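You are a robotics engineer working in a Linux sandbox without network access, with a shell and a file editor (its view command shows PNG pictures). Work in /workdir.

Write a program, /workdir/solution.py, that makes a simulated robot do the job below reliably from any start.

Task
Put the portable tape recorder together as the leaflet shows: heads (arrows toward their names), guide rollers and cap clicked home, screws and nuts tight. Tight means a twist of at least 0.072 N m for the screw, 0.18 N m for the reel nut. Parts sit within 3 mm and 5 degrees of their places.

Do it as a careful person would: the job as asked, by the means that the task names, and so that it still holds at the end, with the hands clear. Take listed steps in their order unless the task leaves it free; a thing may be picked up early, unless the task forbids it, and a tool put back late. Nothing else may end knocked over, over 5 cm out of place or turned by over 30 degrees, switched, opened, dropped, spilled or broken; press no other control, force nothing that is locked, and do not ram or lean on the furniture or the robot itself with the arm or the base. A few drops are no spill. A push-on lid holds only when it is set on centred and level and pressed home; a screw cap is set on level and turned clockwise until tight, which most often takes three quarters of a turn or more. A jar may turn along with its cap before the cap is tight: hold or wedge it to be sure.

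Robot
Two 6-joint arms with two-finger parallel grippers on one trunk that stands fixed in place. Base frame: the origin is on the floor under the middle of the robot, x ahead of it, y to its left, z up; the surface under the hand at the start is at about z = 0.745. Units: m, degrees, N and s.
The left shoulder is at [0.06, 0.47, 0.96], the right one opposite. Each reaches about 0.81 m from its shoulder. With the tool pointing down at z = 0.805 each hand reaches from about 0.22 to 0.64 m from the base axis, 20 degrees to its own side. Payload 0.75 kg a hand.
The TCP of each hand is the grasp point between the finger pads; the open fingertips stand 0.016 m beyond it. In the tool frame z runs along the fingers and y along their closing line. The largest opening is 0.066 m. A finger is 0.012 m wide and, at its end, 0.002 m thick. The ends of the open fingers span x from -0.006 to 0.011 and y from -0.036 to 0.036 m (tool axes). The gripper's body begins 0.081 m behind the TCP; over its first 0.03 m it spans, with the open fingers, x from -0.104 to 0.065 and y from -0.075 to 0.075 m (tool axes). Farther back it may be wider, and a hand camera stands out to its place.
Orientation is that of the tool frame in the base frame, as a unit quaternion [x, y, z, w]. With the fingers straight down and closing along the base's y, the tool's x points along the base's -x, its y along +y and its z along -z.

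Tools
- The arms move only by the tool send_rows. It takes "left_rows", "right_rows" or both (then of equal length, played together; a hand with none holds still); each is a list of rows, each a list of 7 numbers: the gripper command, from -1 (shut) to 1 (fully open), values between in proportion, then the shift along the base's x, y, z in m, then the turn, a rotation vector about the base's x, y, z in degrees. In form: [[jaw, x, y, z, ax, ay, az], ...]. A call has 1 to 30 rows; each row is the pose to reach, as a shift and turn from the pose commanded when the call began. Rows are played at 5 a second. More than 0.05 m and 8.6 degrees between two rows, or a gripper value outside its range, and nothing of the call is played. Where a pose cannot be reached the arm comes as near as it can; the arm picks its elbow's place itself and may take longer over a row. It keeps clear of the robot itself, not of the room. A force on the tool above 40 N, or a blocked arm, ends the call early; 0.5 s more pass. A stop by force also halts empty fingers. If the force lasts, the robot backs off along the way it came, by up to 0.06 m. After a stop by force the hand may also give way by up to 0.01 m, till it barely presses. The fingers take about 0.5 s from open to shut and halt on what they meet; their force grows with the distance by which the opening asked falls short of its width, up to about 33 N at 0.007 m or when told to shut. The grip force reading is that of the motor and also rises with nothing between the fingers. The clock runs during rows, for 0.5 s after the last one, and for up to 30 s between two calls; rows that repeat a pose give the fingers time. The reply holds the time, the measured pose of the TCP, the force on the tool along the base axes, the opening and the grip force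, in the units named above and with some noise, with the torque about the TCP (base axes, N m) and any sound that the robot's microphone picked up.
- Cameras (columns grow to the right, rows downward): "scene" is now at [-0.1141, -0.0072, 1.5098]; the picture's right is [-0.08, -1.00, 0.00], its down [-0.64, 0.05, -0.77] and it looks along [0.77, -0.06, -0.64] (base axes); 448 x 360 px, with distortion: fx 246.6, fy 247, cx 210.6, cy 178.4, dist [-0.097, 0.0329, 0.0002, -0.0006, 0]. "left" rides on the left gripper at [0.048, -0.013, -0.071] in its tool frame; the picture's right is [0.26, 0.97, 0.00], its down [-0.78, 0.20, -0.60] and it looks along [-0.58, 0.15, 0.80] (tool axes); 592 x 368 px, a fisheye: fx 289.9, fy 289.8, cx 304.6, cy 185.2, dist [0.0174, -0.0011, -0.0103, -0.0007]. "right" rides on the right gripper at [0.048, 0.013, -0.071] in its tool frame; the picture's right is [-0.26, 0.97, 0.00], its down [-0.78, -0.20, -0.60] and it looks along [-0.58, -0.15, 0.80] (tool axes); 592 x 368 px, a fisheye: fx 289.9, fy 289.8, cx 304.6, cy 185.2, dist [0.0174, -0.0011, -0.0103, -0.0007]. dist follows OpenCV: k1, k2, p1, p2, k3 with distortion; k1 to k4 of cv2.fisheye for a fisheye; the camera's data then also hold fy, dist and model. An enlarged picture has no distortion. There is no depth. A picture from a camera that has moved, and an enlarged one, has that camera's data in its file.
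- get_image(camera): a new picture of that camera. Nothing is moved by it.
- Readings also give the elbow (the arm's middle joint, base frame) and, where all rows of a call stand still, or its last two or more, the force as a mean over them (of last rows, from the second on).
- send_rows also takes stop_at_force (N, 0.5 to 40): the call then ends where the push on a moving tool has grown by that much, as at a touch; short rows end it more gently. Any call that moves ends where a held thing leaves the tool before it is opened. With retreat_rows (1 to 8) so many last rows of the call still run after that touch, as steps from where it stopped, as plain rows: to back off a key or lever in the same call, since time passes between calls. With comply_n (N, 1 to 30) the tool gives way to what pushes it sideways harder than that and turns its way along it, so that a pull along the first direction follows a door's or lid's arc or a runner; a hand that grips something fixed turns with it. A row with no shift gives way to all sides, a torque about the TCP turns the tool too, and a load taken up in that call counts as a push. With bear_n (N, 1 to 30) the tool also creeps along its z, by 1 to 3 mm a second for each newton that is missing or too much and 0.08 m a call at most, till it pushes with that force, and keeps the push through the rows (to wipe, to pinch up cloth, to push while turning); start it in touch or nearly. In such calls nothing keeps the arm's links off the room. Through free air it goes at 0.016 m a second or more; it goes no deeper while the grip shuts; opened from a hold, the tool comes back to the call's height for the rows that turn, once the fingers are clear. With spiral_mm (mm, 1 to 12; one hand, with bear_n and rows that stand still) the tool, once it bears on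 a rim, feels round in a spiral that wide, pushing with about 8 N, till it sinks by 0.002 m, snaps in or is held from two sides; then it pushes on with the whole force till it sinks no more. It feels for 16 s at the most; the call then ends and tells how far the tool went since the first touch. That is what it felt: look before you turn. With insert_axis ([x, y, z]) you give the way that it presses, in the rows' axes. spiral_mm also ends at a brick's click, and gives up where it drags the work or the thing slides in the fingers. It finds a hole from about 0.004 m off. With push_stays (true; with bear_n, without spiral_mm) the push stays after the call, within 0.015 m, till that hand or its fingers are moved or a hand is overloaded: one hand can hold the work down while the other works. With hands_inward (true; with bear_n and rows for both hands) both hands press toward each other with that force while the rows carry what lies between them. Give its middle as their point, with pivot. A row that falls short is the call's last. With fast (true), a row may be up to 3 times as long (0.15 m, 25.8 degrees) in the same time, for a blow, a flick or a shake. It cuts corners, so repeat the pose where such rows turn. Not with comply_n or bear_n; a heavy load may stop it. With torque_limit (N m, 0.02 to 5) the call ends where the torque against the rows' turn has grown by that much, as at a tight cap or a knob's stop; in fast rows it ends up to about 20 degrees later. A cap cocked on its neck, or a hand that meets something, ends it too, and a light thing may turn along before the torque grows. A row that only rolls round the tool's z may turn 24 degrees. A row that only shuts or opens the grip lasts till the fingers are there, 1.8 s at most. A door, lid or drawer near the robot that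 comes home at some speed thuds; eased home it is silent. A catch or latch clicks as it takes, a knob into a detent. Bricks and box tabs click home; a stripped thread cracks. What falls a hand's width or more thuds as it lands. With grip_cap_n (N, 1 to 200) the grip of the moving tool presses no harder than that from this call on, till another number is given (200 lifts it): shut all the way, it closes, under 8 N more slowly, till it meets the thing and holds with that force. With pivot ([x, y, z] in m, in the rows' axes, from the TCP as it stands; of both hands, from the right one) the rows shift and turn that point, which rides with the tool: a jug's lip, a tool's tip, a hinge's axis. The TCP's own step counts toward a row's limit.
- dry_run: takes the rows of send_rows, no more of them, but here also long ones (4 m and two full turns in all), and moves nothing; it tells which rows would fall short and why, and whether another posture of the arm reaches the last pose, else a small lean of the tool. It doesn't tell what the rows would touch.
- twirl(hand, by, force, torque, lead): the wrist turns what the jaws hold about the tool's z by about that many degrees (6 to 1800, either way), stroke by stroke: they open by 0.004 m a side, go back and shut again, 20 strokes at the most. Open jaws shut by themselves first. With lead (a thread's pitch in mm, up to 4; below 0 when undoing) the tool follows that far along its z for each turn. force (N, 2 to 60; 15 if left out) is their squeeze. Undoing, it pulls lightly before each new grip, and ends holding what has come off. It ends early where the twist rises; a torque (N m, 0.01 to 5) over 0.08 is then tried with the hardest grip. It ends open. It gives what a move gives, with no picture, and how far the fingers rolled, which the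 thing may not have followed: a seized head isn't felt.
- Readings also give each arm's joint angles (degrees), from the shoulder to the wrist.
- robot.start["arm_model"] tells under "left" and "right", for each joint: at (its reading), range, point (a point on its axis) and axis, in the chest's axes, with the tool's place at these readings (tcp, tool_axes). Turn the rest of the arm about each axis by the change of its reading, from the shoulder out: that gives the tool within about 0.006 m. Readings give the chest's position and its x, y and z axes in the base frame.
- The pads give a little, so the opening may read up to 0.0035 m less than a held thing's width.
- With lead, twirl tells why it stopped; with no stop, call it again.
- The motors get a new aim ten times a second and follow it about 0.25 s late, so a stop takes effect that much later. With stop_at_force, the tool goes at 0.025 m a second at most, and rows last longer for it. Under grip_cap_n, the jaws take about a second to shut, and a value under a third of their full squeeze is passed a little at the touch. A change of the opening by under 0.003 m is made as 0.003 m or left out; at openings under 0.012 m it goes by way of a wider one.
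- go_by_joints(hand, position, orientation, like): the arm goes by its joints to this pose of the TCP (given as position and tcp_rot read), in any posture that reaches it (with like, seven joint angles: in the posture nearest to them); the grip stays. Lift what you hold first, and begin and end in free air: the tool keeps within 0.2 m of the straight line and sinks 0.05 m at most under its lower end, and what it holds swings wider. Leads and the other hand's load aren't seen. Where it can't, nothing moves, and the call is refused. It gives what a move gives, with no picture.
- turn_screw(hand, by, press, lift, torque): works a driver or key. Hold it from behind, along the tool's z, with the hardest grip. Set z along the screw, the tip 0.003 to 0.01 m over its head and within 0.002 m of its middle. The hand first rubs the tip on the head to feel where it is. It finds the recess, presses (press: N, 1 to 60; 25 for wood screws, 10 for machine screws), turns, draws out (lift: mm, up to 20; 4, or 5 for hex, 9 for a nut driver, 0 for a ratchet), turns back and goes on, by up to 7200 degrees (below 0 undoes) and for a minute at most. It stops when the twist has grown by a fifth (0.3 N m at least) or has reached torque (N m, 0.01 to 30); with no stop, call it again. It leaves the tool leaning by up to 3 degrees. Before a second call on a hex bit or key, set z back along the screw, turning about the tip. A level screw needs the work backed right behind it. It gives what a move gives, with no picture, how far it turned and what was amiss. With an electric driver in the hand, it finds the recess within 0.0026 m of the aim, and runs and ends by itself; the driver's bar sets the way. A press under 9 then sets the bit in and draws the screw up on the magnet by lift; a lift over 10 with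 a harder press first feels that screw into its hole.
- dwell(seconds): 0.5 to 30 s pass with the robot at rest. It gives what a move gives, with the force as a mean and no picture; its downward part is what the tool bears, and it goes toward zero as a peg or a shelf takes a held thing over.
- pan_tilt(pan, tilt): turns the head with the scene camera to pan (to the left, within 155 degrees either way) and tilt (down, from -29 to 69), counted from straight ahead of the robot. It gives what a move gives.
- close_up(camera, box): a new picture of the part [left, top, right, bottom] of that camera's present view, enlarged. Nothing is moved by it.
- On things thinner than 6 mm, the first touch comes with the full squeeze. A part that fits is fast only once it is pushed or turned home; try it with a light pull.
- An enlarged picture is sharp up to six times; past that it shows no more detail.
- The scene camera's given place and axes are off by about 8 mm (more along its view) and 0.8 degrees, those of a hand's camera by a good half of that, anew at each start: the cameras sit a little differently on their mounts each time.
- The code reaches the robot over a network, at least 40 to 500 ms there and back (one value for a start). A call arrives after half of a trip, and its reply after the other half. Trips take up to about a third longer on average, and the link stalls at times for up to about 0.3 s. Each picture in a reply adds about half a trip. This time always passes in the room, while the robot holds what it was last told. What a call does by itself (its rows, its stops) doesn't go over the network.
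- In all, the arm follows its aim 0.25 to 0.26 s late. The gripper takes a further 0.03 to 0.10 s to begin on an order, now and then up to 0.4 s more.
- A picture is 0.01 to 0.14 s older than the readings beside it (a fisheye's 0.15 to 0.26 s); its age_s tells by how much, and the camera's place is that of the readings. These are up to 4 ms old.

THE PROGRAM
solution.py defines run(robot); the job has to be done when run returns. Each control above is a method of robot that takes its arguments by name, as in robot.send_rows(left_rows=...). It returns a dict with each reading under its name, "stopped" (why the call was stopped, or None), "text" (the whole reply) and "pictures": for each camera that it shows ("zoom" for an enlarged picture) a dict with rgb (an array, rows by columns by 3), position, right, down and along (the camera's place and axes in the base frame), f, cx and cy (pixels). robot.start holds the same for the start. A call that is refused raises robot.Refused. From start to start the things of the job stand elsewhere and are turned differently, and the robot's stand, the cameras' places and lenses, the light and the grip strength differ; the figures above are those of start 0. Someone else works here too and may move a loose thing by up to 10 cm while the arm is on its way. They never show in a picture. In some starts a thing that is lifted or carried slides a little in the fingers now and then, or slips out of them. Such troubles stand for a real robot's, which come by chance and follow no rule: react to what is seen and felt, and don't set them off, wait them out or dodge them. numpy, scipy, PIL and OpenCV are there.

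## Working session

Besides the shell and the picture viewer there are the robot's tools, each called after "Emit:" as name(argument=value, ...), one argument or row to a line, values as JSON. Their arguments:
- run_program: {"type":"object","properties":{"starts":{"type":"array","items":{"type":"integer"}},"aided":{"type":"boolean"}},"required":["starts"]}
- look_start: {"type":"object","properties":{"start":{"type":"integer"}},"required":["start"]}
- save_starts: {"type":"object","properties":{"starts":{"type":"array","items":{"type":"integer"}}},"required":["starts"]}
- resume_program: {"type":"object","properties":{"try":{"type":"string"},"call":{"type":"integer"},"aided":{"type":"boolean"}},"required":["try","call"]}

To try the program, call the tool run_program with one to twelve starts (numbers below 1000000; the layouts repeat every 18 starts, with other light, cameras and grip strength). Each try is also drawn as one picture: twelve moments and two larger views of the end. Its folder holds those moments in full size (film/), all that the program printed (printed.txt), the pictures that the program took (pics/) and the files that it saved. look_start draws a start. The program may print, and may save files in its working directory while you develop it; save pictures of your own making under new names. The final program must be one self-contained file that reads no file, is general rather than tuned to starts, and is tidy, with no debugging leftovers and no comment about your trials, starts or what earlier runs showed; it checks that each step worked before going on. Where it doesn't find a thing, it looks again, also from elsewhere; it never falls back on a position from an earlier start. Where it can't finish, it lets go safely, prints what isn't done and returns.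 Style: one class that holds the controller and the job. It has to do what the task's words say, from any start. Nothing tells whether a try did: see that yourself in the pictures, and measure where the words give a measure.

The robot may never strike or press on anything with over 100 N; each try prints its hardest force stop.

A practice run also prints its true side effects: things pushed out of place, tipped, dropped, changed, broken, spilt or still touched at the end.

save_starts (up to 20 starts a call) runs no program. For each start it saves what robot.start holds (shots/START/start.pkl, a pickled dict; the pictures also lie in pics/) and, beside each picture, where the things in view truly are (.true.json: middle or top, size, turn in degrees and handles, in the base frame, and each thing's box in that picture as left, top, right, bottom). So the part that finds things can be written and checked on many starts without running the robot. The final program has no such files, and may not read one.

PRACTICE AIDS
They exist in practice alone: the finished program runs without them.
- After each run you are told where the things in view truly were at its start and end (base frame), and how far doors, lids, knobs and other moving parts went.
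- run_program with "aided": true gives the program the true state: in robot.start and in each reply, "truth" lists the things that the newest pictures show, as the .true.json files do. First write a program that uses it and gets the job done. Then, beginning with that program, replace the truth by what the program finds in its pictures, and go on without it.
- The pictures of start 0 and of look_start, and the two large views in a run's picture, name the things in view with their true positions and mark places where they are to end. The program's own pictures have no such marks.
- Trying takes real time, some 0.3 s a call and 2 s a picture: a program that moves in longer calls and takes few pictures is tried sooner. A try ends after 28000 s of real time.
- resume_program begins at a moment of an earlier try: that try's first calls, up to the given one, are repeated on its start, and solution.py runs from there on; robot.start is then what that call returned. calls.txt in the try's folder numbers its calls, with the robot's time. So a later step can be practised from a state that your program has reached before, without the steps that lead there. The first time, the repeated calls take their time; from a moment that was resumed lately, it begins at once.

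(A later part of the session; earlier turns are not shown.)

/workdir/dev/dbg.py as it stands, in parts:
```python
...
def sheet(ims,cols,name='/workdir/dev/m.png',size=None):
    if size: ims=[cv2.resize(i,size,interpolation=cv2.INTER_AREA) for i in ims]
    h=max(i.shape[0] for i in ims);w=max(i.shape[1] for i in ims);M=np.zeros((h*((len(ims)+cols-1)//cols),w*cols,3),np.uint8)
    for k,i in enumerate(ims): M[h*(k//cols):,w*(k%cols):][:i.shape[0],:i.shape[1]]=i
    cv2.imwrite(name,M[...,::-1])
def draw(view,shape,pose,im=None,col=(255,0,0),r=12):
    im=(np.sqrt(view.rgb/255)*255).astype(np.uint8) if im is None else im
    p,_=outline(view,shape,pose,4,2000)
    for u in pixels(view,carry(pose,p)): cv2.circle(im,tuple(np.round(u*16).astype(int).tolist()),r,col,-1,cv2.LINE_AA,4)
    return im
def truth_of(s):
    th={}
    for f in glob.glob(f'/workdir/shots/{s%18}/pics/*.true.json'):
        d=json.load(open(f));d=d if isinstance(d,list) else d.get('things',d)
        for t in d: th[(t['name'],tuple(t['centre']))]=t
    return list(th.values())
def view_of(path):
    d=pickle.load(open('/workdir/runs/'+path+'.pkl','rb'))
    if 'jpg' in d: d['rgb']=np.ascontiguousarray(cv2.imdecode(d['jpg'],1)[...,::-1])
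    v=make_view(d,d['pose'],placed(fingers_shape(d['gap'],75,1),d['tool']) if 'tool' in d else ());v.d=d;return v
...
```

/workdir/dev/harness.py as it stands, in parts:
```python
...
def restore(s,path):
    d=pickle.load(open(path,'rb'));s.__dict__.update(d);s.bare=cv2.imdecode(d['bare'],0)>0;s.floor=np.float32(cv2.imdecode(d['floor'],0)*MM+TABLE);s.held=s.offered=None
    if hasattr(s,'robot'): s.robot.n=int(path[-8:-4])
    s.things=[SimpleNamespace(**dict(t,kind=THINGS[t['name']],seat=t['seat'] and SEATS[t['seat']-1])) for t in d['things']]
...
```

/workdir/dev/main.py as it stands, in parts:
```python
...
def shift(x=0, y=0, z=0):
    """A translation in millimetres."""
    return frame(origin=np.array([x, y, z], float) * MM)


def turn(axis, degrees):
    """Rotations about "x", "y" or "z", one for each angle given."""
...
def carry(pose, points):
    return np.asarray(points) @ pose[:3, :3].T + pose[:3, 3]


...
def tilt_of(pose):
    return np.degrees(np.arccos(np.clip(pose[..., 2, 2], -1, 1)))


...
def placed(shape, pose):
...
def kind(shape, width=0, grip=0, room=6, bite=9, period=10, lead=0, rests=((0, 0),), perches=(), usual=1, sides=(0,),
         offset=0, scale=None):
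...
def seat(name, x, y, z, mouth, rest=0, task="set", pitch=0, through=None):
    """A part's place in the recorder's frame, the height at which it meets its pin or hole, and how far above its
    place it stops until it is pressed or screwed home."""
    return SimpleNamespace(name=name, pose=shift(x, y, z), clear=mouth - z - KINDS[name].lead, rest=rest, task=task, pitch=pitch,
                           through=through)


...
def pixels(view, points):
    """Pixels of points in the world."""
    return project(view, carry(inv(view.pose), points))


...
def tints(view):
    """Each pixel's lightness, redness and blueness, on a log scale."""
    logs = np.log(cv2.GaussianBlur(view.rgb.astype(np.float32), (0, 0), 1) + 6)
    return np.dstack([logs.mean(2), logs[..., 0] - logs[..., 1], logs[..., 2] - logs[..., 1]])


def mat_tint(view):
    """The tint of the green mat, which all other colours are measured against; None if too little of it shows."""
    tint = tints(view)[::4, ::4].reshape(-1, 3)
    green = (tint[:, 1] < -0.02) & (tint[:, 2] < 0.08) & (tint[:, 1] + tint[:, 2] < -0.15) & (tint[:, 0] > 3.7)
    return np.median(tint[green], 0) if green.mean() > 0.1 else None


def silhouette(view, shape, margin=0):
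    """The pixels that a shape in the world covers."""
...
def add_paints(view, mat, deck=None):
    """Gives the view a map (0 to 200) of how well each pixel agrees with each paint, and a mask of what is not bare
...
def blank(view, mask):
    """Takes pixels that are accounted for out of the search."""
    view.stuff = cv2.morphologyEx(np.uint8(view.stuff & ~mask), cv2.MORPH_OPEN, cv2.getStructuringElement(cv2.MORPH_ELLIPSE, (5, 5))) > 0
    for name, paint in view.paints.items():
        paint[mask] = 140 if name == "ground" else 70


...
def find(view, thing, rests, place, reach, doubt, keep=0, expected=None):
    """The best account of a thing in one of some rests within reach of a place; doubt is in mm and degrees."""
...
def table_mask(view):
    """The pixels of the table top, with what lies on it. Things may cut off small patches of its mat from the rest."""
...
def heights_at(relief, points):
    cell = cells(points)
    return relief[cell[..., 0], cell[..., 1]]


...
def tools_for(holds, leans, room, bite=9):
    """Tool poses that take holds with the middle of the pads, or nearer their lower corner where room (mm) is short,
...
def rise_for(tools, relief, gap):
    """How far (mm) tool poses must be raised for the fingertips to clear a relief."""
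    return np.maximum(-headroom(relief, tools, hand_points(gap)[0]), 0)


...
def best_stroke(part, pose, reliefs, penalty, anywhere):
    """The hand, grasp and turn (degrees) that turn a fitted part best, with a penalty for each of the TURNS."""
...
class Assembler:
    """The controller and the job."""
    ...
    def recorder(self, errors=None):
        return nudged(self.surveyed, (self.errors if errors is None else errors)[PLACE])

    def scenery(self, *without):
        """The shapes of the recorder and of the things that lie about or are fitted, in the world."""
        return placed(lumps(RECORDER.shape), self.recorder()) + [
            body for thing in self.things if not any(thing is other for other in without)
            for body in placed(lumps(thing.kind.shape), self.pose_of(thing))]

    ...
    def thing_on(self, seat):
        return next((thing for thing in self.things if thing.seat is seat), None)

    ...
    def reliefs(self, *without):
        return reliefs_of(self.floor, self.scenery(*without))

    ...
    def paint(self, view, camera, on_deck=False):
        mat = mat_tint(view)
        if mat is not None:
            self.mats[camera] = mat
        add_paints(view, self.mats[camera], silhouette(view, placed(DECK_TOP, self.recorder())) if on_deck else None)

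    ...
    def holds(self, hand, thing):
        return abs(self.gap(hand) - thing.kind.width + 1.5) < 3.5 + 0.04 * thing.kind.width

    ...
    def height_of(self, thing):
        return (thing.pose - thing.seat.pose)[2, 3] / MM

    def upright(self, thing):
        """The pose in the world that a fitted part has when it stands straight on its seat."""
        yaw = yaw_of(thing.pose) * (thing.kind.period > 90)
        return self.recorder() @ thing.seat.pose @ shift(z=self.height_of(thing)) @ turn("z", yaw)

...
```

```bash
cd /workdir/dev; cat t_plan.py | head -40; cat > t_state.py <<'E'
from harness import *
def load(path):
    s=main.Assembler.__new__(main.Assembler);restore(s,'/workdir/runs/'+path+'.pkl');return s
E
cat > t160.py <<'E'
from t_state import *
s=load('029_start160/state0427')
for i in (4,5):
  t=s.thing_on(SEATS[i]);print(i,s.height_of(t),[ (x.name,x.done,(x.pose[:3,3]*1e3).round(1)) for x in s.things if x.seat])
  for nm,pose in (('seat',s.recorder()@t.seat.pose),('+0.9',shift(z=.9)@s.recorder()@t.seat.pose),('up',s.upright(t))):
    st=best_stroke(t.kind,pose,s.reliefs(t),np.where(TURNS < 0, 200 / abs(TURNS + 0.01), np.inf),True);print(nm,st.cost,st.hand,st.by)
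  rel=s.reliefs(t)
  P=s.recorder()@t.seat.pose
  print(P[:3,3],heights_at(rel[0],P[:3,3]),(heights_at(rel[0],P[:3,3])-P[2,3])*1e3)
  tools=tools_for((P@t.kind.holds[0]@turn('z',np.arange(0,360,30)))[:,None],LEANS[abs(LEANS)<=40][::2],t.kind.room,t.kind.bite)
  print(rise_for(tools.reshape(-1,4,4),rel[0],18).reshape(tools.shape[:2]))
E
python3 t160.py
```

```text
from t_surv import *
class Stop(Exception): pass
def assembler(tag):
    v=head_view(tag);found=pickle.load(open(f'/tmp/hv/r_{tag}.pkl','rb'))['found']
    for n,p,m in found:
        v.stuff&=~silhouette(v,placed(lumps(THINGS[n].shape),p),11 if THINGS[n].radius>.025 else 5)
    s=main.Assembler.__new__(main.Assembler);s.surveyed=v.R;s.errors=np.zeros(36);s.floor,s.bare=floor_of(v,v.table);s.things=[loose_thing(n,p,TABLE) for n,p,m in found];s.held=None;s.view=v
    return s
if __name__=='__main__':
  k,n=map(int,sys.argv[1:3])
  for tag in (sys.argv[3:] or TAGS)[k::n]:
    s=assembler(tag);out=[];t0=time.process_time()
    for seat in SEATS:
        if seat.name=='head cover':
            th=next(t for t in s.things if t.name==seat.name)
            for spot in sorted(carry(th.pose,[(0,side*.08,0) for side in(-1,1)]),key=lambda p:p[0]):
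                hand=HANDS[int(spot[1]<0)];G=[];s.travel=lambda h,g,gap:G.append(g)
                try: s.hover(hand,spot,backs=(130,170))
                except Mishap: out.append('nohover');continue
                sg=1 if hand=='right' else -1
                cam=G[0]@frame(np.array([[-.26*sg,.97,0],[-.78,-.2*sg,-.6],[-.58,-.15*sg,.8]]).T,(.048,.013*sg,-.071));e=carry(inv(th.pose),cam[:3,3])
                hem=carry(th.pose,level(np.c_[np.linspace(-60,60,40),np.full(40,16.5*np.sign(e[1]))],0));p=carry(inv(cam),hem);px=p[:,:2]/p[:,2:]*290+(304,185)
                ok=~hidden(hem,cam[:3,3],placed(fingers_shape(66,75,1),G[0])+s.scenery(th))&(px>(120,10)).all(1)&(px<(490,358)).all(1)
                out.append('(%.2f,%d)'%((abs(e[1])-.0165)/e[2],ok.sum()))
        opts=[]
        for th in s.things:
            if th.name==seat.name and not th.seat:
                rel=s.reliefs(th);goals,costs=seat_costs(seat,s.recorder(),rel);opts.append((first_leg(th.kind,th.pose,s.recorder()@goals,costs,rel,s.bare),th))
        if not opts: out.append('MISSING');continue
        leg,th=min(opts,key=lambda o:o[0].cost);out.append('%.0f%s'%(leg.cost,'' if leg.last else '*'));th.seat=seat;th.pose=seat.pose.copy()
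    print(tag,v.s if (v:=s.view) else 0,'%.0fs'%(time.process_time()-t0),*out,flush=True)
4 3.203716267456431 [('screw', False, array([ 46.1, -60. ,  22.5])), ('head cover', True, array([-18.2, -60. ,  -1. ])), ('screw', False, array([-82. , -60.1,  22.2])), ('record head', True, array([-18.1, -60.1,   9.5])), ('erase head', True, array([-51.8, -60. ,  10.1])), ('playback head', True, array([ 16.2, -60. ,  10. ]))]
seat inf left -240
+0.9 2.13329684215579 left -120
up 2.0956276294183063 left -120
[0.46 0.01 0.83] 0.84817547 15.262998209801815
[[1.07 1.07 1.07 1.07 1.08 1.08 1.08 1.08 1.08]
 [1.05 1.06 1.06 1.06 1.07 1.07 1.07 1.07 1.07]
 [1.06 1.06 1.06 1.07 1.07 1.07 1.07 1.07 1.07]
 [1.07 1.07 1.07 1.08 1.08 1.08 1.08 1.08 1.08]
 [1.07 1.08 1.08 1.08 1.09 1.09 1.09 1.09 1.09]
 [1.07 1.08 1.08 1.08 1.09 1.09 1.09 1.09 1.09]
 [1.07 1.07 1.07 1.07 1.08 1.08 1.08 1.08 1.08]
 [1.05 1.06 1.06 1.06 1.07 1.07 1.07 1.07 1.07]
 [1.06 1.06 1.06 1.07 1.07 1.07 1.07 1.07 1.07]
 [1.07 1.07 1.07 1.08 1.08 1.08 1.08 1.08 1.08]
 [1.07 1.08 1.08 1.08 1.09 1.09 1.09 1.09 1.09]
 [1.07 1.08 1.08 1.08 1.09 1.09 1.09 1.09 1.09]]
5 3.493163920613402 [('screw', False, array([ 46.1, -60. ,  22.5])), ('head cover', True, array([-18.2, -60. ,  -1. ])), ('screw', False, array([-82. , -60.1,  22.2])), ('record head', True, array([-18.1, -60.1,   9.5])), ('erase head', True, array([-51.8, -60. ,  10.1])), ('playback head', True, array([ 16.2, -60. ,  10. ]))]
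seat 1.210923809205687 right -240
+0.9 0.9987420997259311 right -240
up 1.004279454557529 right -240
[ 0.46 -0.11  0.83] 0.84817547 15.042418610806019
[[0.84 0.85 0.85 0.85 0.86 0.86 0.86 0.86 0.86]
 [0.83 0.84 0.84 0.84 0.85 0.85 0.85 0.85 0.85]
 [0.84 0.84 0.84 0.85 0.85 0.85 0.85 0.85 0.85]
 [0.85 0.85 0.85 0.86 0.86 0.86 0.86 0.86 0.86]
 [0.85 0.86 0.86 0.86 0.87 0.87 0.87 0.87 0.87]
 [0.85 0.85 0.86 0.86 0.86 0.86 0.86 0.86 0.86]
 [0.84 0.85 0.85 0.85 0.86 0.86 0.86 0.86 0.86]
 [0.83 0.84 0.84 0.84 0.85 0.85 0.85 0.85 0.85]
 [0.84 0.84 0.84 0.85 0.85 0.85 0.85 0.85 0.85]
 [0.85 0.85 0.85 0.86 0.86 0.86 0.86 0.86 0.86]
 [0.85 0.86 0.86 0.86 0.87 0.87 0.87 0.87 0.87]
 [0.85 0.85 0.86 0.86 0.86 0.86 0.86 0.86 0.86]]
```

```bash
cd /workdir; grep -v '##' runs/029_start154/log.txt | cut -c1-200 | sed -n 18,140p | grep -v -E 'settle|look|creep|things'; ls runs/029_start154 | grep -E 'head|floor|state'
```

```text
    90   fingers True 0.81 156 [ 0.1 -0.2 -0.5  0.  -0.1 -0.3]
    90   rec True 0.69 367 [-1.7 -3.5 -1.6 -0.8 -0.2  0.5]
    99   fingers False 0.62 0.62 0.62 156 [-0.   0.1  0.1 -0.   0.   0.1]
    99   rec True 0.71 411 [-0.6 -0.3 -2.   0.  -0.2  0. ]
    99 SURVEY 17 rec [666.4  97.4 814.3] -94.6 err [ 0.7 -0.1  0.  -2.2  0.9 -4.5] [-0.1 -0.   0.1 -0.2  1.9 -3.3] [16.6  6.2 -0.2  0.   0.  -0.8] cpu 52.08 MB 291
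    99 ===== erase head 0 insert
    99 state at call 37
    99 BERTH [537.7  78.6 814.3] -90.0
    99 TAKE pinch roller right lean 15 cost 0.06 rise 0.0 last True end [ 450. -120.  745.] 75 0 tilts 15 15 cpu 54.32
   139   rest pinch roller True 0.77 0.82 moved [-0.8  1.2 -0.8] at [463.5 -37.  751.9] tilt 0.08
   155   second 0.84 [ 0.5 -0.3 -0.6  0.   0.4  0.1]
   156   grip 0 -> 26.4 33.7
   162   held 0.81 grip at [ 1.3 -0.2 12.2] slid [-0.46 -0.16  0.31] [-0.7  0.2  0.2] gap 26.4
   168   grip 37 -> 37.4 0.1
   169 TAKE reel nut left lean -5 cost 0.0 rise 0.0 last True end [354. 112. 745.] -15 0 tilts 5 5 cpu 56.16
   183   rest reel nut True 0.75 0.67 moved [ 1.6  0.5 -0.7] at [486.5 191.2 751.3] tilt 0.06
   207   second 0.54 [ 0.7 -0.2 -0.8 -0.1  0.3 -0.1]
   208   grip 0 -> 25.5 32.7
   214   held 0.64 grip at [2.8 0.2 9.7] slid [-0.09  0.15  0.01] [0.6 4.8 0.4] gap 25.5
   220   grip 35.5 -> 35.7 0.1
   221 TAKE head cover left lean 15 cost 0.07 rise 0.0 last True end [546. 432. 745.] 45 0 tilts 15 15 cpu 57.79
   228   rest head cover True 0.64 0.96 moved [ 1.8  1.  -1.4] at [491.1  83.4 760.3] tilt 0.35
   265   second 0.91 [ 0.1 -0.   0.8 -0.   0.9 -0.1]
   266   grip 0 -> 32.5 32.5
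   276   held 0.92 grip at [ 1.6 -0.1 11.3] slid [-0.28 -0.09  0.33] [-0.1 -0.2 -0.4] gap 32.5
   281   grip 42 -> 42.6 0.1
   288   rec True 0.81 346 [0.3 1.7 0.1 0.1 0.  0.1]
   294   grip 0 -> 5.5 32.8
   301   rec True 0.65 0.70 0.72 391 [-1.9  0.4  0.6 -0.1 -0.4  0.1]
   310   grip 0 -> 5.5 33.4
   317 TOW stopped in row 17 (left hand): the held thing left the tool; the commanded pose is now the measured one left [-77.2  -8.2  -0.9] of [-146.  -23.    0.] [ 0. -1.  0.] 0.0 right [-55.  -21.1 
   320   grip 24 -> 24.1 0.1
   324   grip 24 -> 23.5 0.1
   335 overview [1916  691] -> v019
   335   spot 0.14 [603.3 100.3 821.2] -93.87
   335 SURVEY 16 rec [615.2  85.  814. ] -94.64 err [ 0.7 -0.  -0.1 -2.2  1.  -4.3] [-0.1 -0.   0.2 -0.2  1.8 -3.3] [16.5  6.9 -0.4  0.   0.  -0.8] cpu 116.17 MB 336
   335 BERTH [530.   73.2 814. ] -90.0
   335 MISHAP erase head: need at least one array to concatenate
   335    in Traceback (most recent call last):
  File "/workdir/dev/main.py", line 2042, in run
    self.advance(seat)
    ~~~~~~~~~~~~^^^^^^
  File "/workdir/dev/harness.py", line 18, in g
    r=f(*a,**k)
  File "/workdir/dev/main.py", line 2003, in advance
    self.draw_nearer()
    ~~~~~~~~~~~~~~~~^^
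  File "/workdir/dev/main.py", line 1980, in draw_nearer
    self.clear_way(berth)
    ~~~~~~~~~~~~~~^^^^^^^
  File "/workdir/dev/main.py", line 1945, in clear_way
    spots = np.concatenate(parking_poses(thing.kind, later[0], self.bare))
ValueError: need at least one array to concatenate

   335 overview [1916  691] -> v020
   335   spot 0.84 [603.2 100.3 821.2] -93.87
   335 SURVEY 16 rec [615.2  85.  814. ] -94.64 err [ 0.7 -0.  -0.1 -2.2  1.  -4.3] [-0.1 -0.   0.2 -0.2  1.8 -3.3] [16.5  6.9 -0.4  0.   0.  -0.8] cpu 161.28 MB 336
   335 ===== erase head 0 insert
   335 state at call 182
   335 BERTH [530.   73.2 814. ] -90.0
   335 MISHAP erase head: need at least one array to concatenate
   335    in Traceback (most recent call last):
  File "/workdir/dev/main.py", line 2042, in run
    self.advance(seat)
    ~~~~~~~~~~~~^^^^^^
  File "/workdir/dev/harness.py", line 18, in g
    r=f(*a,**k)
  File "/workdir/dev/main.py", line 2003, in advance
    self.draw_nearer()
    ~~~~~~~~~~~~~~~~^^
  File "/workdir/dev/main.py", line 1980, in draw_nearer
    self.clear_way(berth)
    ~~~~~~~~~~~~~~^^^^^^^
  File "/workdir/dev/main.py", line 1945, in clear_way
    spots = np.concatenate(parking_poses(thing.kind, later[0], self.bare))
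ValueError: need at least one array to concatenate

   335 overview [1916  691] -> v021
   335   spot 0.83 [603.2 100.3 821.2] -93.87
   335 SURVEY 16 rec [615.2  85.  814. ] -94.64 err [ 0.7 -0.  -0.1 -2.2  1.  -4.3] [-0.1 -0.   0.2 -0.2  1.8 -3.3] [16.5  6.9 -0.4  0.   0.  -0.8] cpu 211.84 MB 340
   335 ===== erase head 0 insert
   335 state at call 191
   335 BERTH [530.   73.2 814. ] -90.0
   335 MISHAP erase head: need at least one array to concatenate
   335    in Traceback (most recent call last):
  File "/workdir/dev/main.py", line 2042, in run
    self.advance(seat)
    ~~~~~~~~~~~~^^^^^^
  File "/workdir/dev/harness.py", line 18, in g
    r=f(*a,**k)
state0037.pkl
state0182.pkl
state0191.pkl
state0200.pkl
state0209.pkl
v001_floor.png
v001_head.jpg
v019_floor.png
v019_head.jpg
v020_floor.png
v020_head.jpg
v021_floor.png
v021_head.jpg
v022_floor.png
v022_head.jpg
v023_floor.png
v023_head.jpg
```

View /workdir/runs/029_start154/v019_head.jpg

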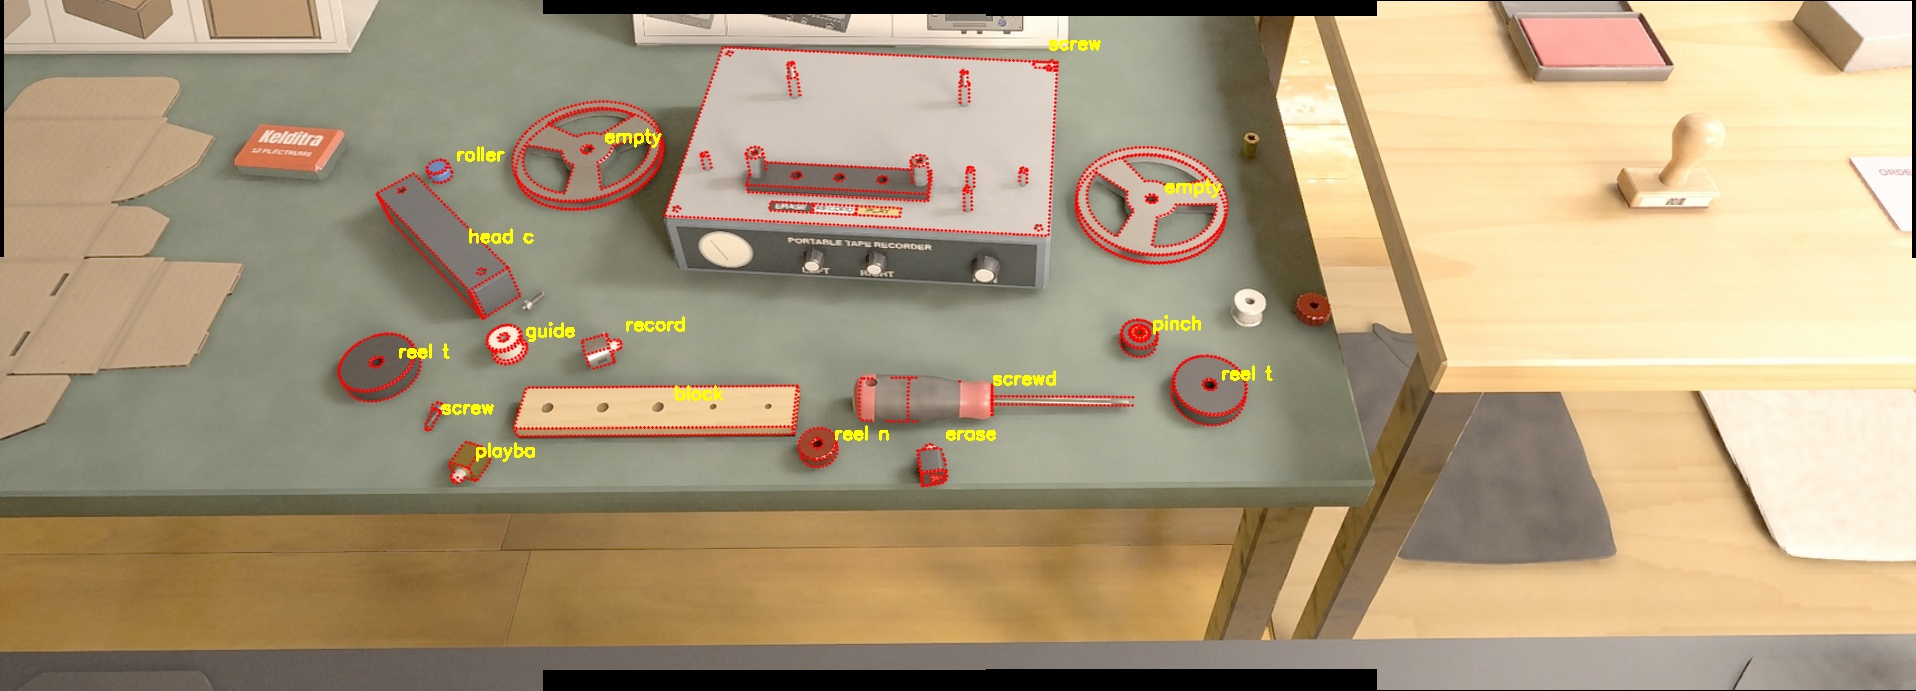

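View /workdir/runs/029_start154/v019_floor.png

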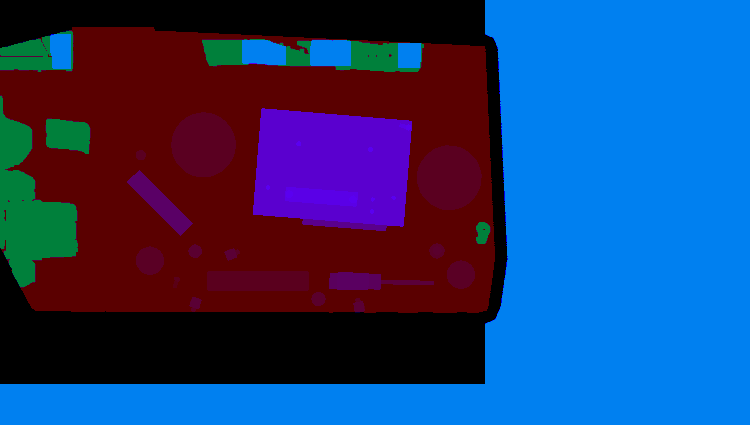

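```bash
cd /workdir; grep -E 'things' runs/029_start154/log.txt | cut -c1-400 | head -6; grep -h -E ' things 0.745' runs/029_start*/log.txt | awk '{print NF-3}' | tr '\n' ' '; grep -h -m1 SURVEY runs/029_start*/log.txt | cut -c1-60; cat dev/t_surv.py | head -60
```

```text
    99   things 0.74 block:1.55 emeel:1.38 reble:1.47 reble:1.37 hever:1.19 scver:1.17 emeel:1.15 guler:1.32 piler:1.28 rocap:1.33 screw:1.33 screw:1.30 plead:1.27 guler:1.25 renut:1.23 reead:1.17 eread:1.00
   335   things 0.74 block:1.42 emeel:1.38 reble:1.46 reble:1.38 hever:1.21 emeel:1.14 scver:1.12 guler:1.32 piler:1.29 rocap:1.33 screw:1.30 plead:1.26 renut:1.21 reead:1.17 eread:0.99
   335   things 0.81 screw:1.10
   335   things 0.74 block:1.42 emeel:1.38 reble:1.46 reble:1.37 hever:1.21 emeel:1.15 scver:1.05 guler:1.32 piler:1.29 rocap:1.32 screw:1.33 plead:1.28 renut:1.21 reead:1.17 eread:0.99
   335   things 0.81 screw:1.10
   335   things 0.74 block:1.42 emeel:1.38 reble:1.46 reble:1.37 hever:1.21 emeel:1.15 scver:1.11 guler:1.32 piler:1.29 rocap:1.33 plead:1.26 screw:1.26 renut:1.21 reead:1.17 eread:0.98
    82 SURVEY 19 rec [ 588.9 -111.7  814.6] -91.32 err [-1. 
    78 SURVEY 19 rec [556.7   6.5 814.1] -86.03 err [ 0.9 -0
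    86 SURVEY 19 rec [554.9 -62.6 814.3] -81.06 err [ 1.  -0
    76 SURVEY 19 rec [640.3 -71.4 814. ] 74.63 err [ 0.6 -0.
    79 SURVEY 19 rec [520.8  50.5 814.3] -89.8 err [ 0.9 -0.
    79 SURVEY 18 rec [597.7 -35.1 814.2] -92.04 err [ 0.7 -0
    81 SURVEY 19 rec [568.2 -53.9 814.3] -85.3 err [ 0.17 -0
    99 SURVEY 17 rec [666.4  97.4 814.3] -94.6 err [ 0.7 -0.
    74 SURVEY 19 rec [583.2 -22.9 814.6] -76.52 err [ 1.   0
    78 SURVEY 19 rec [589.5  66.6 814.1] -93.4 err [-0.6  0.
    73 SURVEY 19 rec [535.2  74.7 814.4] -90.08 err [ 0.6  0
    89 SURVEY 19 rec [516.1 -66.9 814.2] -89.78 err [ 0.4 -0
from dbg import *
def head_view(tag):
    d=pickle.load(open(f'/tmp/hv/{tag}.pkl','rb'));v=make_view(d,d['pose']);add_paints(v,mat_tint(v));v.table=table_mask(v);blank(v,~v.table)
    blank(v,silhouette(v,placed(lumps(RECORDER.shape),d['R']),3));v.R=d['R'];v.s=d['s'];return v
TAGS=sorted(f[8:-4] for f in glob.glob('/tmp/hv/[ab]*.pkl'))
if __name__=='__main__':
  k,n=map(int,sys.argv[1:3])
  for tag in (sys.argv[3:] or TAGS)[k::n]:
    v=head_view(tag);T=truth_of(v.s);t0=time.process_time();found=find_things(v,[x.name for x in SEATS]+list(CLUTTER),TABLE);out=[]
    for n,f in found:
        k=THINGS[n];c=carry(f.pose,k.middle);t=min([t for t in T if t['name']==n],key=lambda t:np.linalg.norm(c[:2]-t['centre'][:2]),default=None)
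        e=np.linalg.norm(c[:2]-t['centre'][:2])*1e3 if t else 0
        if e>7 and n in KINDS and (sum(x['name']==n for x in T)==sum(x.name==n for x in SEATS)) or f.merit<1.12: out.append(f'{n}:{f.merit:.2f}/{e:.0f}')
        if n=='head cover' and t and abs(wrapped(yaw_of(f.pose)-t['yaw']))>20: out.append('COVER REVERSED')
    print(tag,len(found),'%.0fs'%(time.process_time()-t0),*out,flush=True)
    pickle.dump(dict(found=[(n,f.pose,f.merit) for n,f in found]),open(f'/tmp/hv/r_{tag}.pkl','wb'))
```

View /workdir/runs/029_start154/v001_head.jpg

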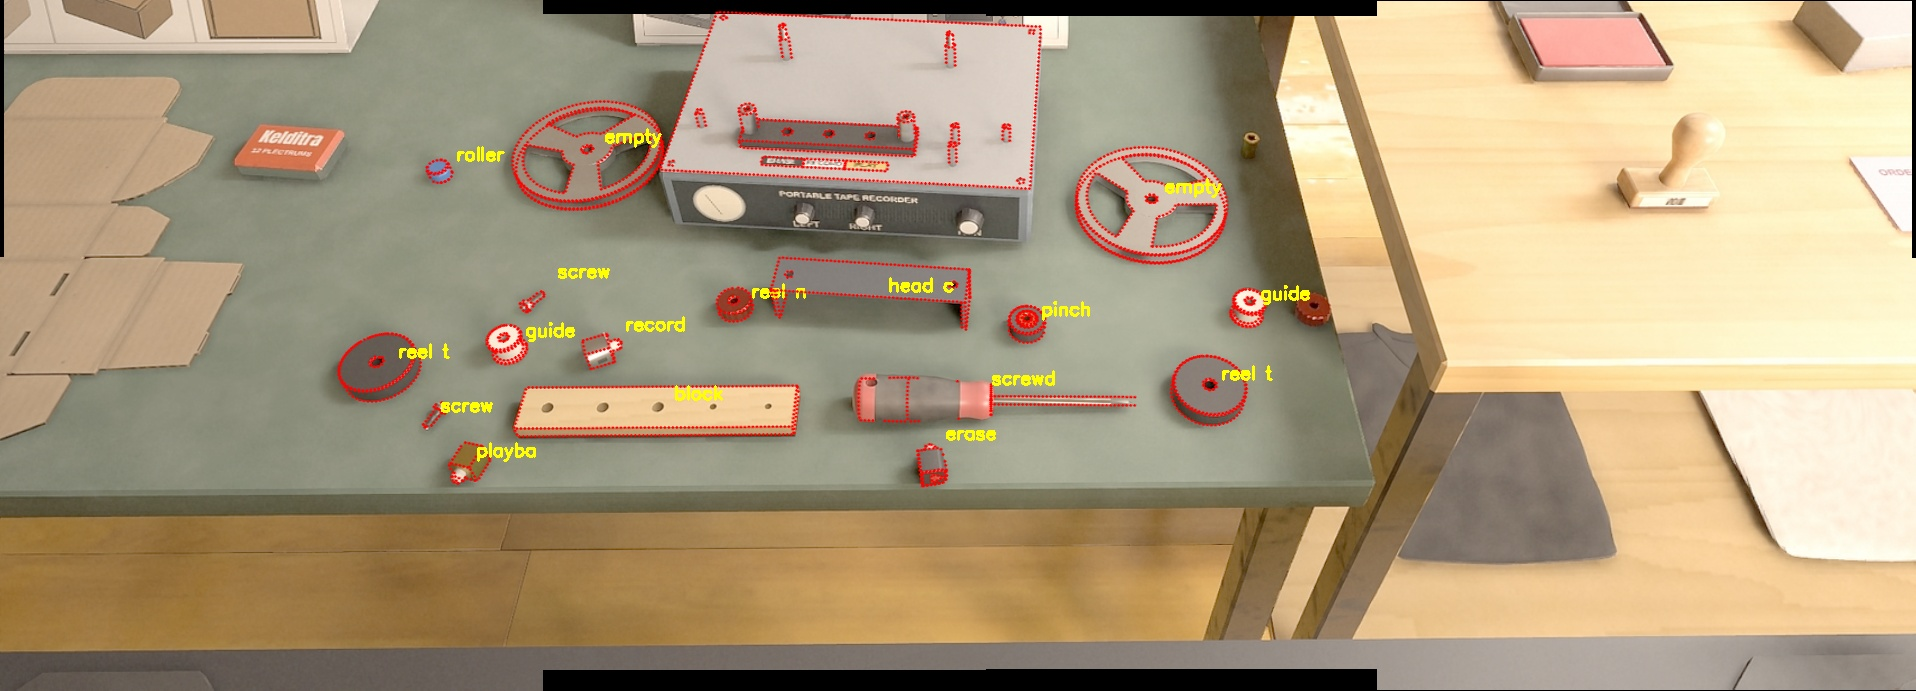

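```bash
cd /workdir/dev; ls /tmp/hv | tr '\n' ' '; cat > t_mask.py <<'E'
from dbg import *
v=view_of(sys.argv[1]);add_paints(v,mat_tint(v));T=table_mask(v)
print(mat_tint(v))
im=v.rgb.copy();im[~T]//=3
a=np.dstack([v.lit_mat*255,v.stuff*255,np.uint8(v.paints['ground'])]).astype(np.uint8)
x0,x1=map(int,sys.argv[2:4])
sheet([im[:560,x0:x1],a[:560,x0:x1]],2)
t=tints(v)-mat_tint(v)
for p in [(1280,200),(1290,230),(1270,150),(1300,270),(1230,200)]: print(p,t[p[1],p[0]],v.light[p[1],p[0]])
E
python3 t_mask.py 029_start154/v001 900 1500
```

```text
a00.pkl a01.pkl a02.pkl a03.pkl a04.pkl a05.pkl a06.pkl a07.pkl a08.pkl a09.pkl b00.pkl b02.pkl b03.pkl b05.pkl b14.pkl b19.pkl b24.pkl b29.pkl b43.pkl b48.pkl b62.pkl b67.pkl r_a00.pkl r_a01.pkl r_a02.pkl r_a03.pkl r_a04.pkl r_a05.pkl r_a06.pkl r_a07.pkl r_a08.pkl r_a09.pkl r_b00.pkl r_b02.pkl r_b03.pkl r_b05.pkl r_b14.pkl r_b19.pkl r_b24.pkl r_b29.pkl r_b43.pkl r_b48.pkl r_b62.pkl r_b67.pkl [ 4.46 -0.03 -0.25]
(1280, 200) [-1.21  0.29 -0.38] -1.103
(1290, 230) [-1.11  0.23 -0.39] -1.026
(1270, 150) [-1.06  0.27 -0.33] -0.968
(1300, 270) [-1.26  0.24 -0.48] -1.22
(1230, 200) [-0.48  0.06 -0.01] -0.4263
```

View /workdir/dev/m.png

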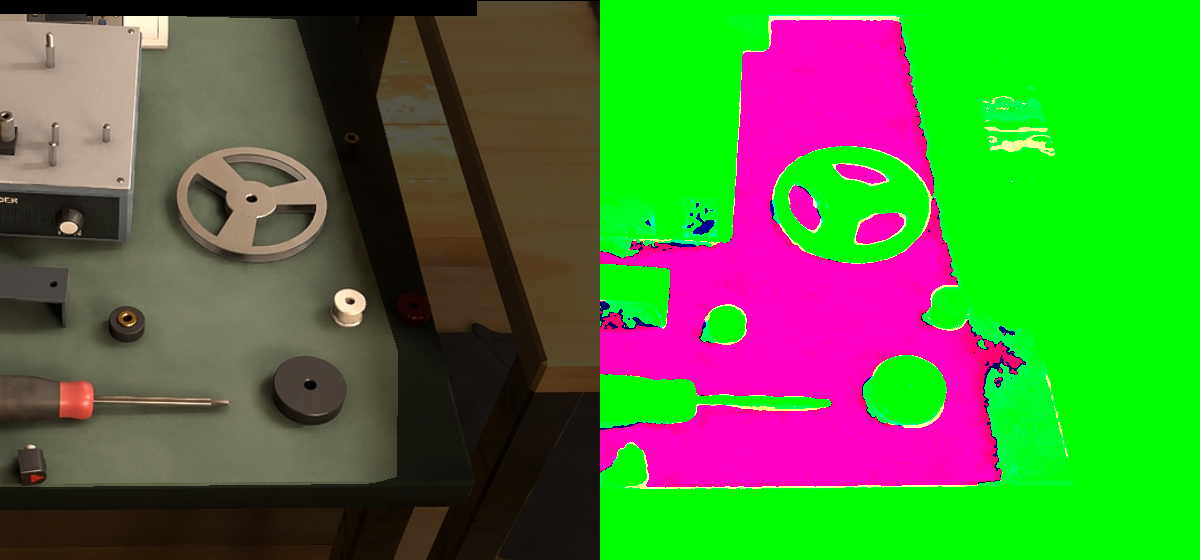

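```bash
cd /workdir; grep -v '##' runs/029_start158/log.txt | cut -c1-260 | sed -n 1,200p | grep -v -E 'settle|creep|fingers| rec ' | head -70; ls runs/029_start158 | grep jpg | tr '\n' ' '
```

```text
     2   grip 66 -> 66.1 0.0
     4   grip 66 -> 66.1 0.0
    11 overview [1922  696] -> v001
    11   spot 0.07 [602.   60.7 830. ] -93.4
    34 look left -> v002
    42 look left -> v003
    48 look left -> v004
    64 look right -> v005
    71 look right -> v006
    78 look right -> v007
    78   things 0.74 block:1.34 emeel:1.41 emeel:1.27 reble:1.51 reble:1.35 hever:1.23 scver:1.22 caeve:1.30 guler:1.38 piler:1.29 renut:1.39 renut:1.34 rocap:1.41 plead:1.37 screw:1.26 guler:1.25 reead:1.18 screw:1.14 eread:1.03
    78 ===== erase head 0 insert
    78 state at call 39
    78 ===== erase head 0 insert
    78 state at call 39
    78 TAKE erase head left lean 135 cost 9.72 rise 0.0 last False end [418.  304.  763.4] 60 180 tilts 45 45 cpu 45.42
   119 look left -> v008
   119   rest erase head NO 0.4 0.07 moved [31.5 -7.4  0.4] at [347.7 167.  754.5] tilt 90.0
   119 MISHAP erase head: the erase head is not where it was
   119    in ['run', 'advance', 'insert', 'fetch', 'take', 'sight_resting', 'sight_resting']
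   120   grip 58.1 -> 58.0 0.1
   126 overview [1922  696] -> v009
   126   spot 0.86 [601.9  60.7 830.1] -93.4
   126   things 0.74 block:1.33 emeel:1.41 emeel:1.26 reble:1.51 reble:1.36 hever:1.22 scver:1.21 caeve:1.27 guler:1.38 renut:1.40 renut:1.34 rocap:1.40 screw:1.28 plead:1.37 piler:1.27 guler:1.24 reead:1.18 screw:1.14 eread:0.85
   126   things 0.81 screw:1.09
   126 ===== erase head 0 insert
   126 state at call 60
   126 TAKE erase head right lean 140 cost 10.59 rise 5.32 last False end [ 410.  -280.   763.4] 75 180 tilts 50 40 cpu 73.99
   165 look right -> v010
   165   rest erase head NO 0.47 0.18 moved [-2.  16.9  0.1] at [309.4 187.8 754.6] tilt 89.96
   165 MISHAP erase head: the erase head is not where it was
   165    in ['run', 'advance', 'insert', 'fetch', 'take', 'sight_resting', 'sight_resting']
   166   grip 58.1 -> 58.0 0.1
   173 overview [1922  696] -> v011
   173   spot 0.85 [601.9  60.7 830.2] -93.42
   173   things 0.74 block:1.33 emeel:1.41 emeel:1.27 reble:1.50 reble:1.35 hever:1.23 scver:1.21 guler:1.38 piler:1.28 renut:1.40 renut:1.34 rocap:1.41 plead:1.37 caeve:1.27 guler:1.24 screw:1.24 reead:1.19 screw:1.14
   173   things 0.81 screw:1.03
   173 ===== erase head 0 insert
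   173 state at call 79
   206 look left -> v012
   206   things 0.74 
   210 look left -> v013
   210   things 0.74 
   215 look left -> v014
   215   things 0.74 
   221 look left -> v015
   221   things 0.74 
   240 look right -> v016
   240   things 0.74 
   246 look right -> v017
   246   things 0.74 
   251 look right -> v018
   251   things 0.74 
   251 MISHAP erase head: the erase head is nowhere to be seen
   251    in ['run', 'advance', 'insert', 'fetch', 'search']
   252   grip 66 -> 66.1 0.1
   258 overview [1922  696] -> v019
   258   spot 0.86 [601.8  60.7 830.2] -93.41
   258   things 0.74 block:1.33 emeel:1.41 emeel:1.26 reble:1.50 reble:1.35 hever:1.23 scver:1.21 guler:1.38 piler:1.27 renut:1.41 renut:1.34 rocap:1.41 plead:1.37 caeve:1.26 screw:1.25 guler:1.24 reead:1.19 screw:1.15
   258   things 0.81 screw:1.08
   258 ===== erase head 0 insert
   258 state at call 118
   292 look left -> v020
   292   things 0.74 
   296 look left -> v021
   296   things 0.74 
   301 look left -> v022
   301   things 0.74 
   307 look left -> v023
   307   things 0.74 
v001_head.jpg v002_left.jpg v003_left.jpg v004_left.jpg v005_right.jpg v006_right.jpg v007_right.jpg v008_left.jpg v009_head.jpg v010_right.jpg v011_head.jpg v012_left.jpg v013_left.jpg v014_left.jpg v015_left.jpg v016_right.jpg v017_right.jpg v018_right.jpg v019_head.jpg v020_left.jpg v021_left.jpg v022_left.jpg v023_left.jpg v024_right.jpg v025_right.jpg v026_right.jpg v027_head.jpg v028_left.jpg v029_left.jpg v030_left.jpg v031_left.jpg v032_right.jpg v033_right.jpg v034_right.jpg 
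```

```bash
cd /workdir/dev; python3 - <<'E'
from dbg import *
R='/workdir/runs/029_start158/'
r=lambda n:cv2.imread(R+n)[...,::-1]
h=r('v001_head.jpg');print(h.shape,r('v008_left.jpg').shape)
v=view_of('029_start158/v001');p=pixels(v,np.array([.313,.175,.755]));print(p)
x,y=map(int,p)
sheet([cv2.resize(h[y-110:y+110,x-110:x+110],(660,660),interpolation=cv2.INTER_CUBIC),r('v008_left.jpg'),r('v010_right.jpg'),r('v014_left.jpg'),r('v013_left.jpg'),cv2.resize(r('v009_head.jpg')[y-110:y+110,x-110:x+110],(660,660),interpolation=cv2.INTER_CUBIC)],3,size=(600,600))
print([t for t in truth_of(158) if 'erase' in t['name']])
E
```

```text
(696, 1922, 3) (592, 592, 3)
[747.94 489.18]
[{'name': 'erase head', 'centre': [0.313, 0.175, 0.759], 'size': [0.018, 0.018, 0.026], 'yaw': 177.0, 'tilt': 117, 'foot_top_z': [0.745, 0.773], 'box': [157, -35, 184, -6]}]
```

View /workdir/dev/m.png

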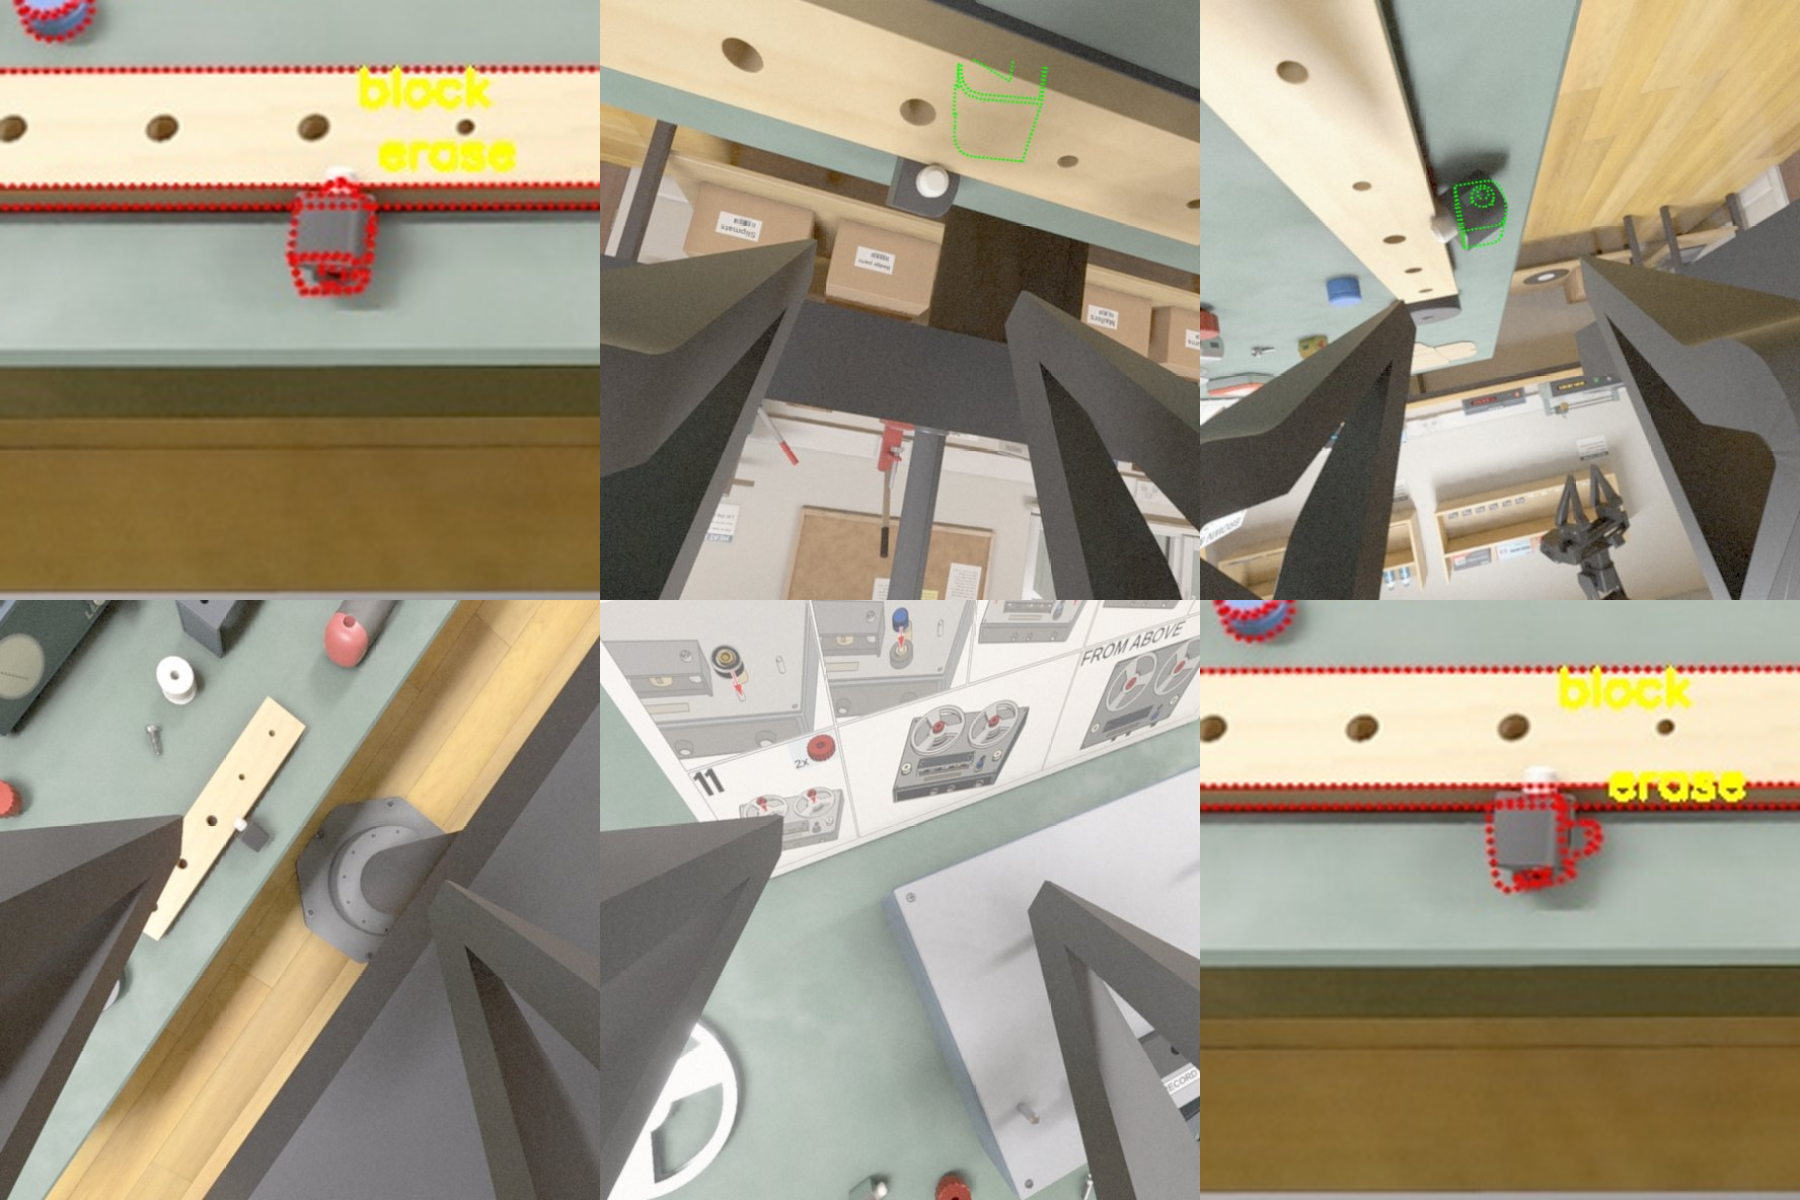

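```bash
cd /workdir/dev; cat > t158.py <<'E'
from t_state import *
s=load('029_start158/state0039');th=next(t for t in s.things if t.name=='erase head');part=th.kind
print(carry(th.pose,part.middle),tilt_of(th.pose),th.pose[:3,:3].round(2))
ims=[]
for n,hand in(('v008','left'),('v010','right'),('v014','left')):
    v=view_of('029_start158/'+n);v.hand=hand;s.mats=dict(v.d['mats']);others=s.scenery(th);before=th.pose
    s.paint(v,hand);print(n,s.mats[hand])
    blank(v, silhouette(v, v.screens) | silhouette(v, others) & ~silhouette(v, placed(part.shape, before), 25));v.screens+=others
    place=np.r_[carry(before,part.middle)[:2],TABLE]
    for i,r in enumerate(part.rests+part.perches):
        k=SimpleNamespace(**part.__dict__);k.usual=9;k.rests=[r]
        f=find(v,k,[r],place,.02,((2,2,1.5),(.5,.5,6)),0);print('  ',i,round(f.colour,2),round(f.score,2),carry(f.pose,part.middle)*1e3,round(tilt_of(f.pose)),f.pose[:3,2].round(2))
        if i in(5,6):
            im=draw(v,part.shape,f.pose,None,(0,255,0),7);x,y=np.int32(pixels(v,place+(0,0,.012))).clip(100,490);ims.append(cv2.resize(im[y-100:y+100,x-100:x+100],(500,500),interpolation=cv2.INTER_CUBIC))
sheet(ims,3)
E
python3 t158.py
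```

```text
[0.32 0.17 0.75] 90.01537657516522 [[-0.   -0.02 -1.  ]
 [ 0.    1.   -0.02]
 [ 1.   -0.   -0.  ]]
v008 [ 4.8  -0.1  -0.15]
   0 0.39 0.09 [347.53 167.12 753.74] 90 [-0.02 -1.   -0.  ]
   1 0.41 0.07 [347.76 166.87 754.32] 90 [ 0.95  0.31 -0.  ]
   2 0.4 0.04 [347.46 167.55 754.11] 90 [ 0.97  0.26 -0.  ]
   3 0.36 0.08 [347.81 168.79 758.69] 180 [-0. -0. -1.]
   4 0.37 0.03 [347.48 167.69 754.6 ] 90 [ 0.86 -0.5   0.  ]
   5 0.39 0.49 [318.66 175.03 759.55] 116 [-0.9   0.04 -0.44]
   6 0.39 0.67 [318.83 174.93 759.64] 116 [-0.9   0.04 -0.44]
v010 [ 4.89 -0.13 -0.08]
   0 0.44 0.18 [309.45 195.43 753.87] 90 [ 0.02  1.   -0.  ]
   1 0.45 0.25 [308.44 193.69 753.68] 90 [ 0.04  1.   -0.  ]
   2 0.43 0.19 [309.38 196.12 753.93] 90 [-0.01  1.   -0.  ]
   3 0.45 0.18 [308.25 197.58 757.79] 180 [-0.  0. -1.]
   4 0.42 0.21 [309.9  188.37 753.98] 90 [-0.07  1.    0.  ]
   5 0.43 0.2 [310.02 185.09 757.82] 116 [ 0.01  0.9  -0.44]
   6 0.43 0.19 [309.78 184.16 759.41] 116 [ 0.11  0.89 -0.44]
v014 [ 4.9  -0.11 -0.11]
   0 0.64 0.45 [311.97 178.2  753.98] 90 [-0.03 -1.    0.  ]
   1 0.67 0.41 [315.53 173.08 754.01] 90 [-0.98  0.18  0.  ]
   2 0.63 0.44 [312.26 169.88 753.75] 90 [ 0.03  1.   -0.  ]
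   3 0.63 0.39 [312.17 173.08 758.04] 180 [-0. -0. -1.]
   4 0.66 0.38 [315.15 173.51 754.05] 90 [-1.    0.08  0.  ]
   5 0.67 0.52 [317.94 173.68 758.76] 116 [-0.9   0.05 -0.44]
   6 0.66 0.52 [318.28 173.35 758.86] 116 [-0.9   0.04 -0.44]
```

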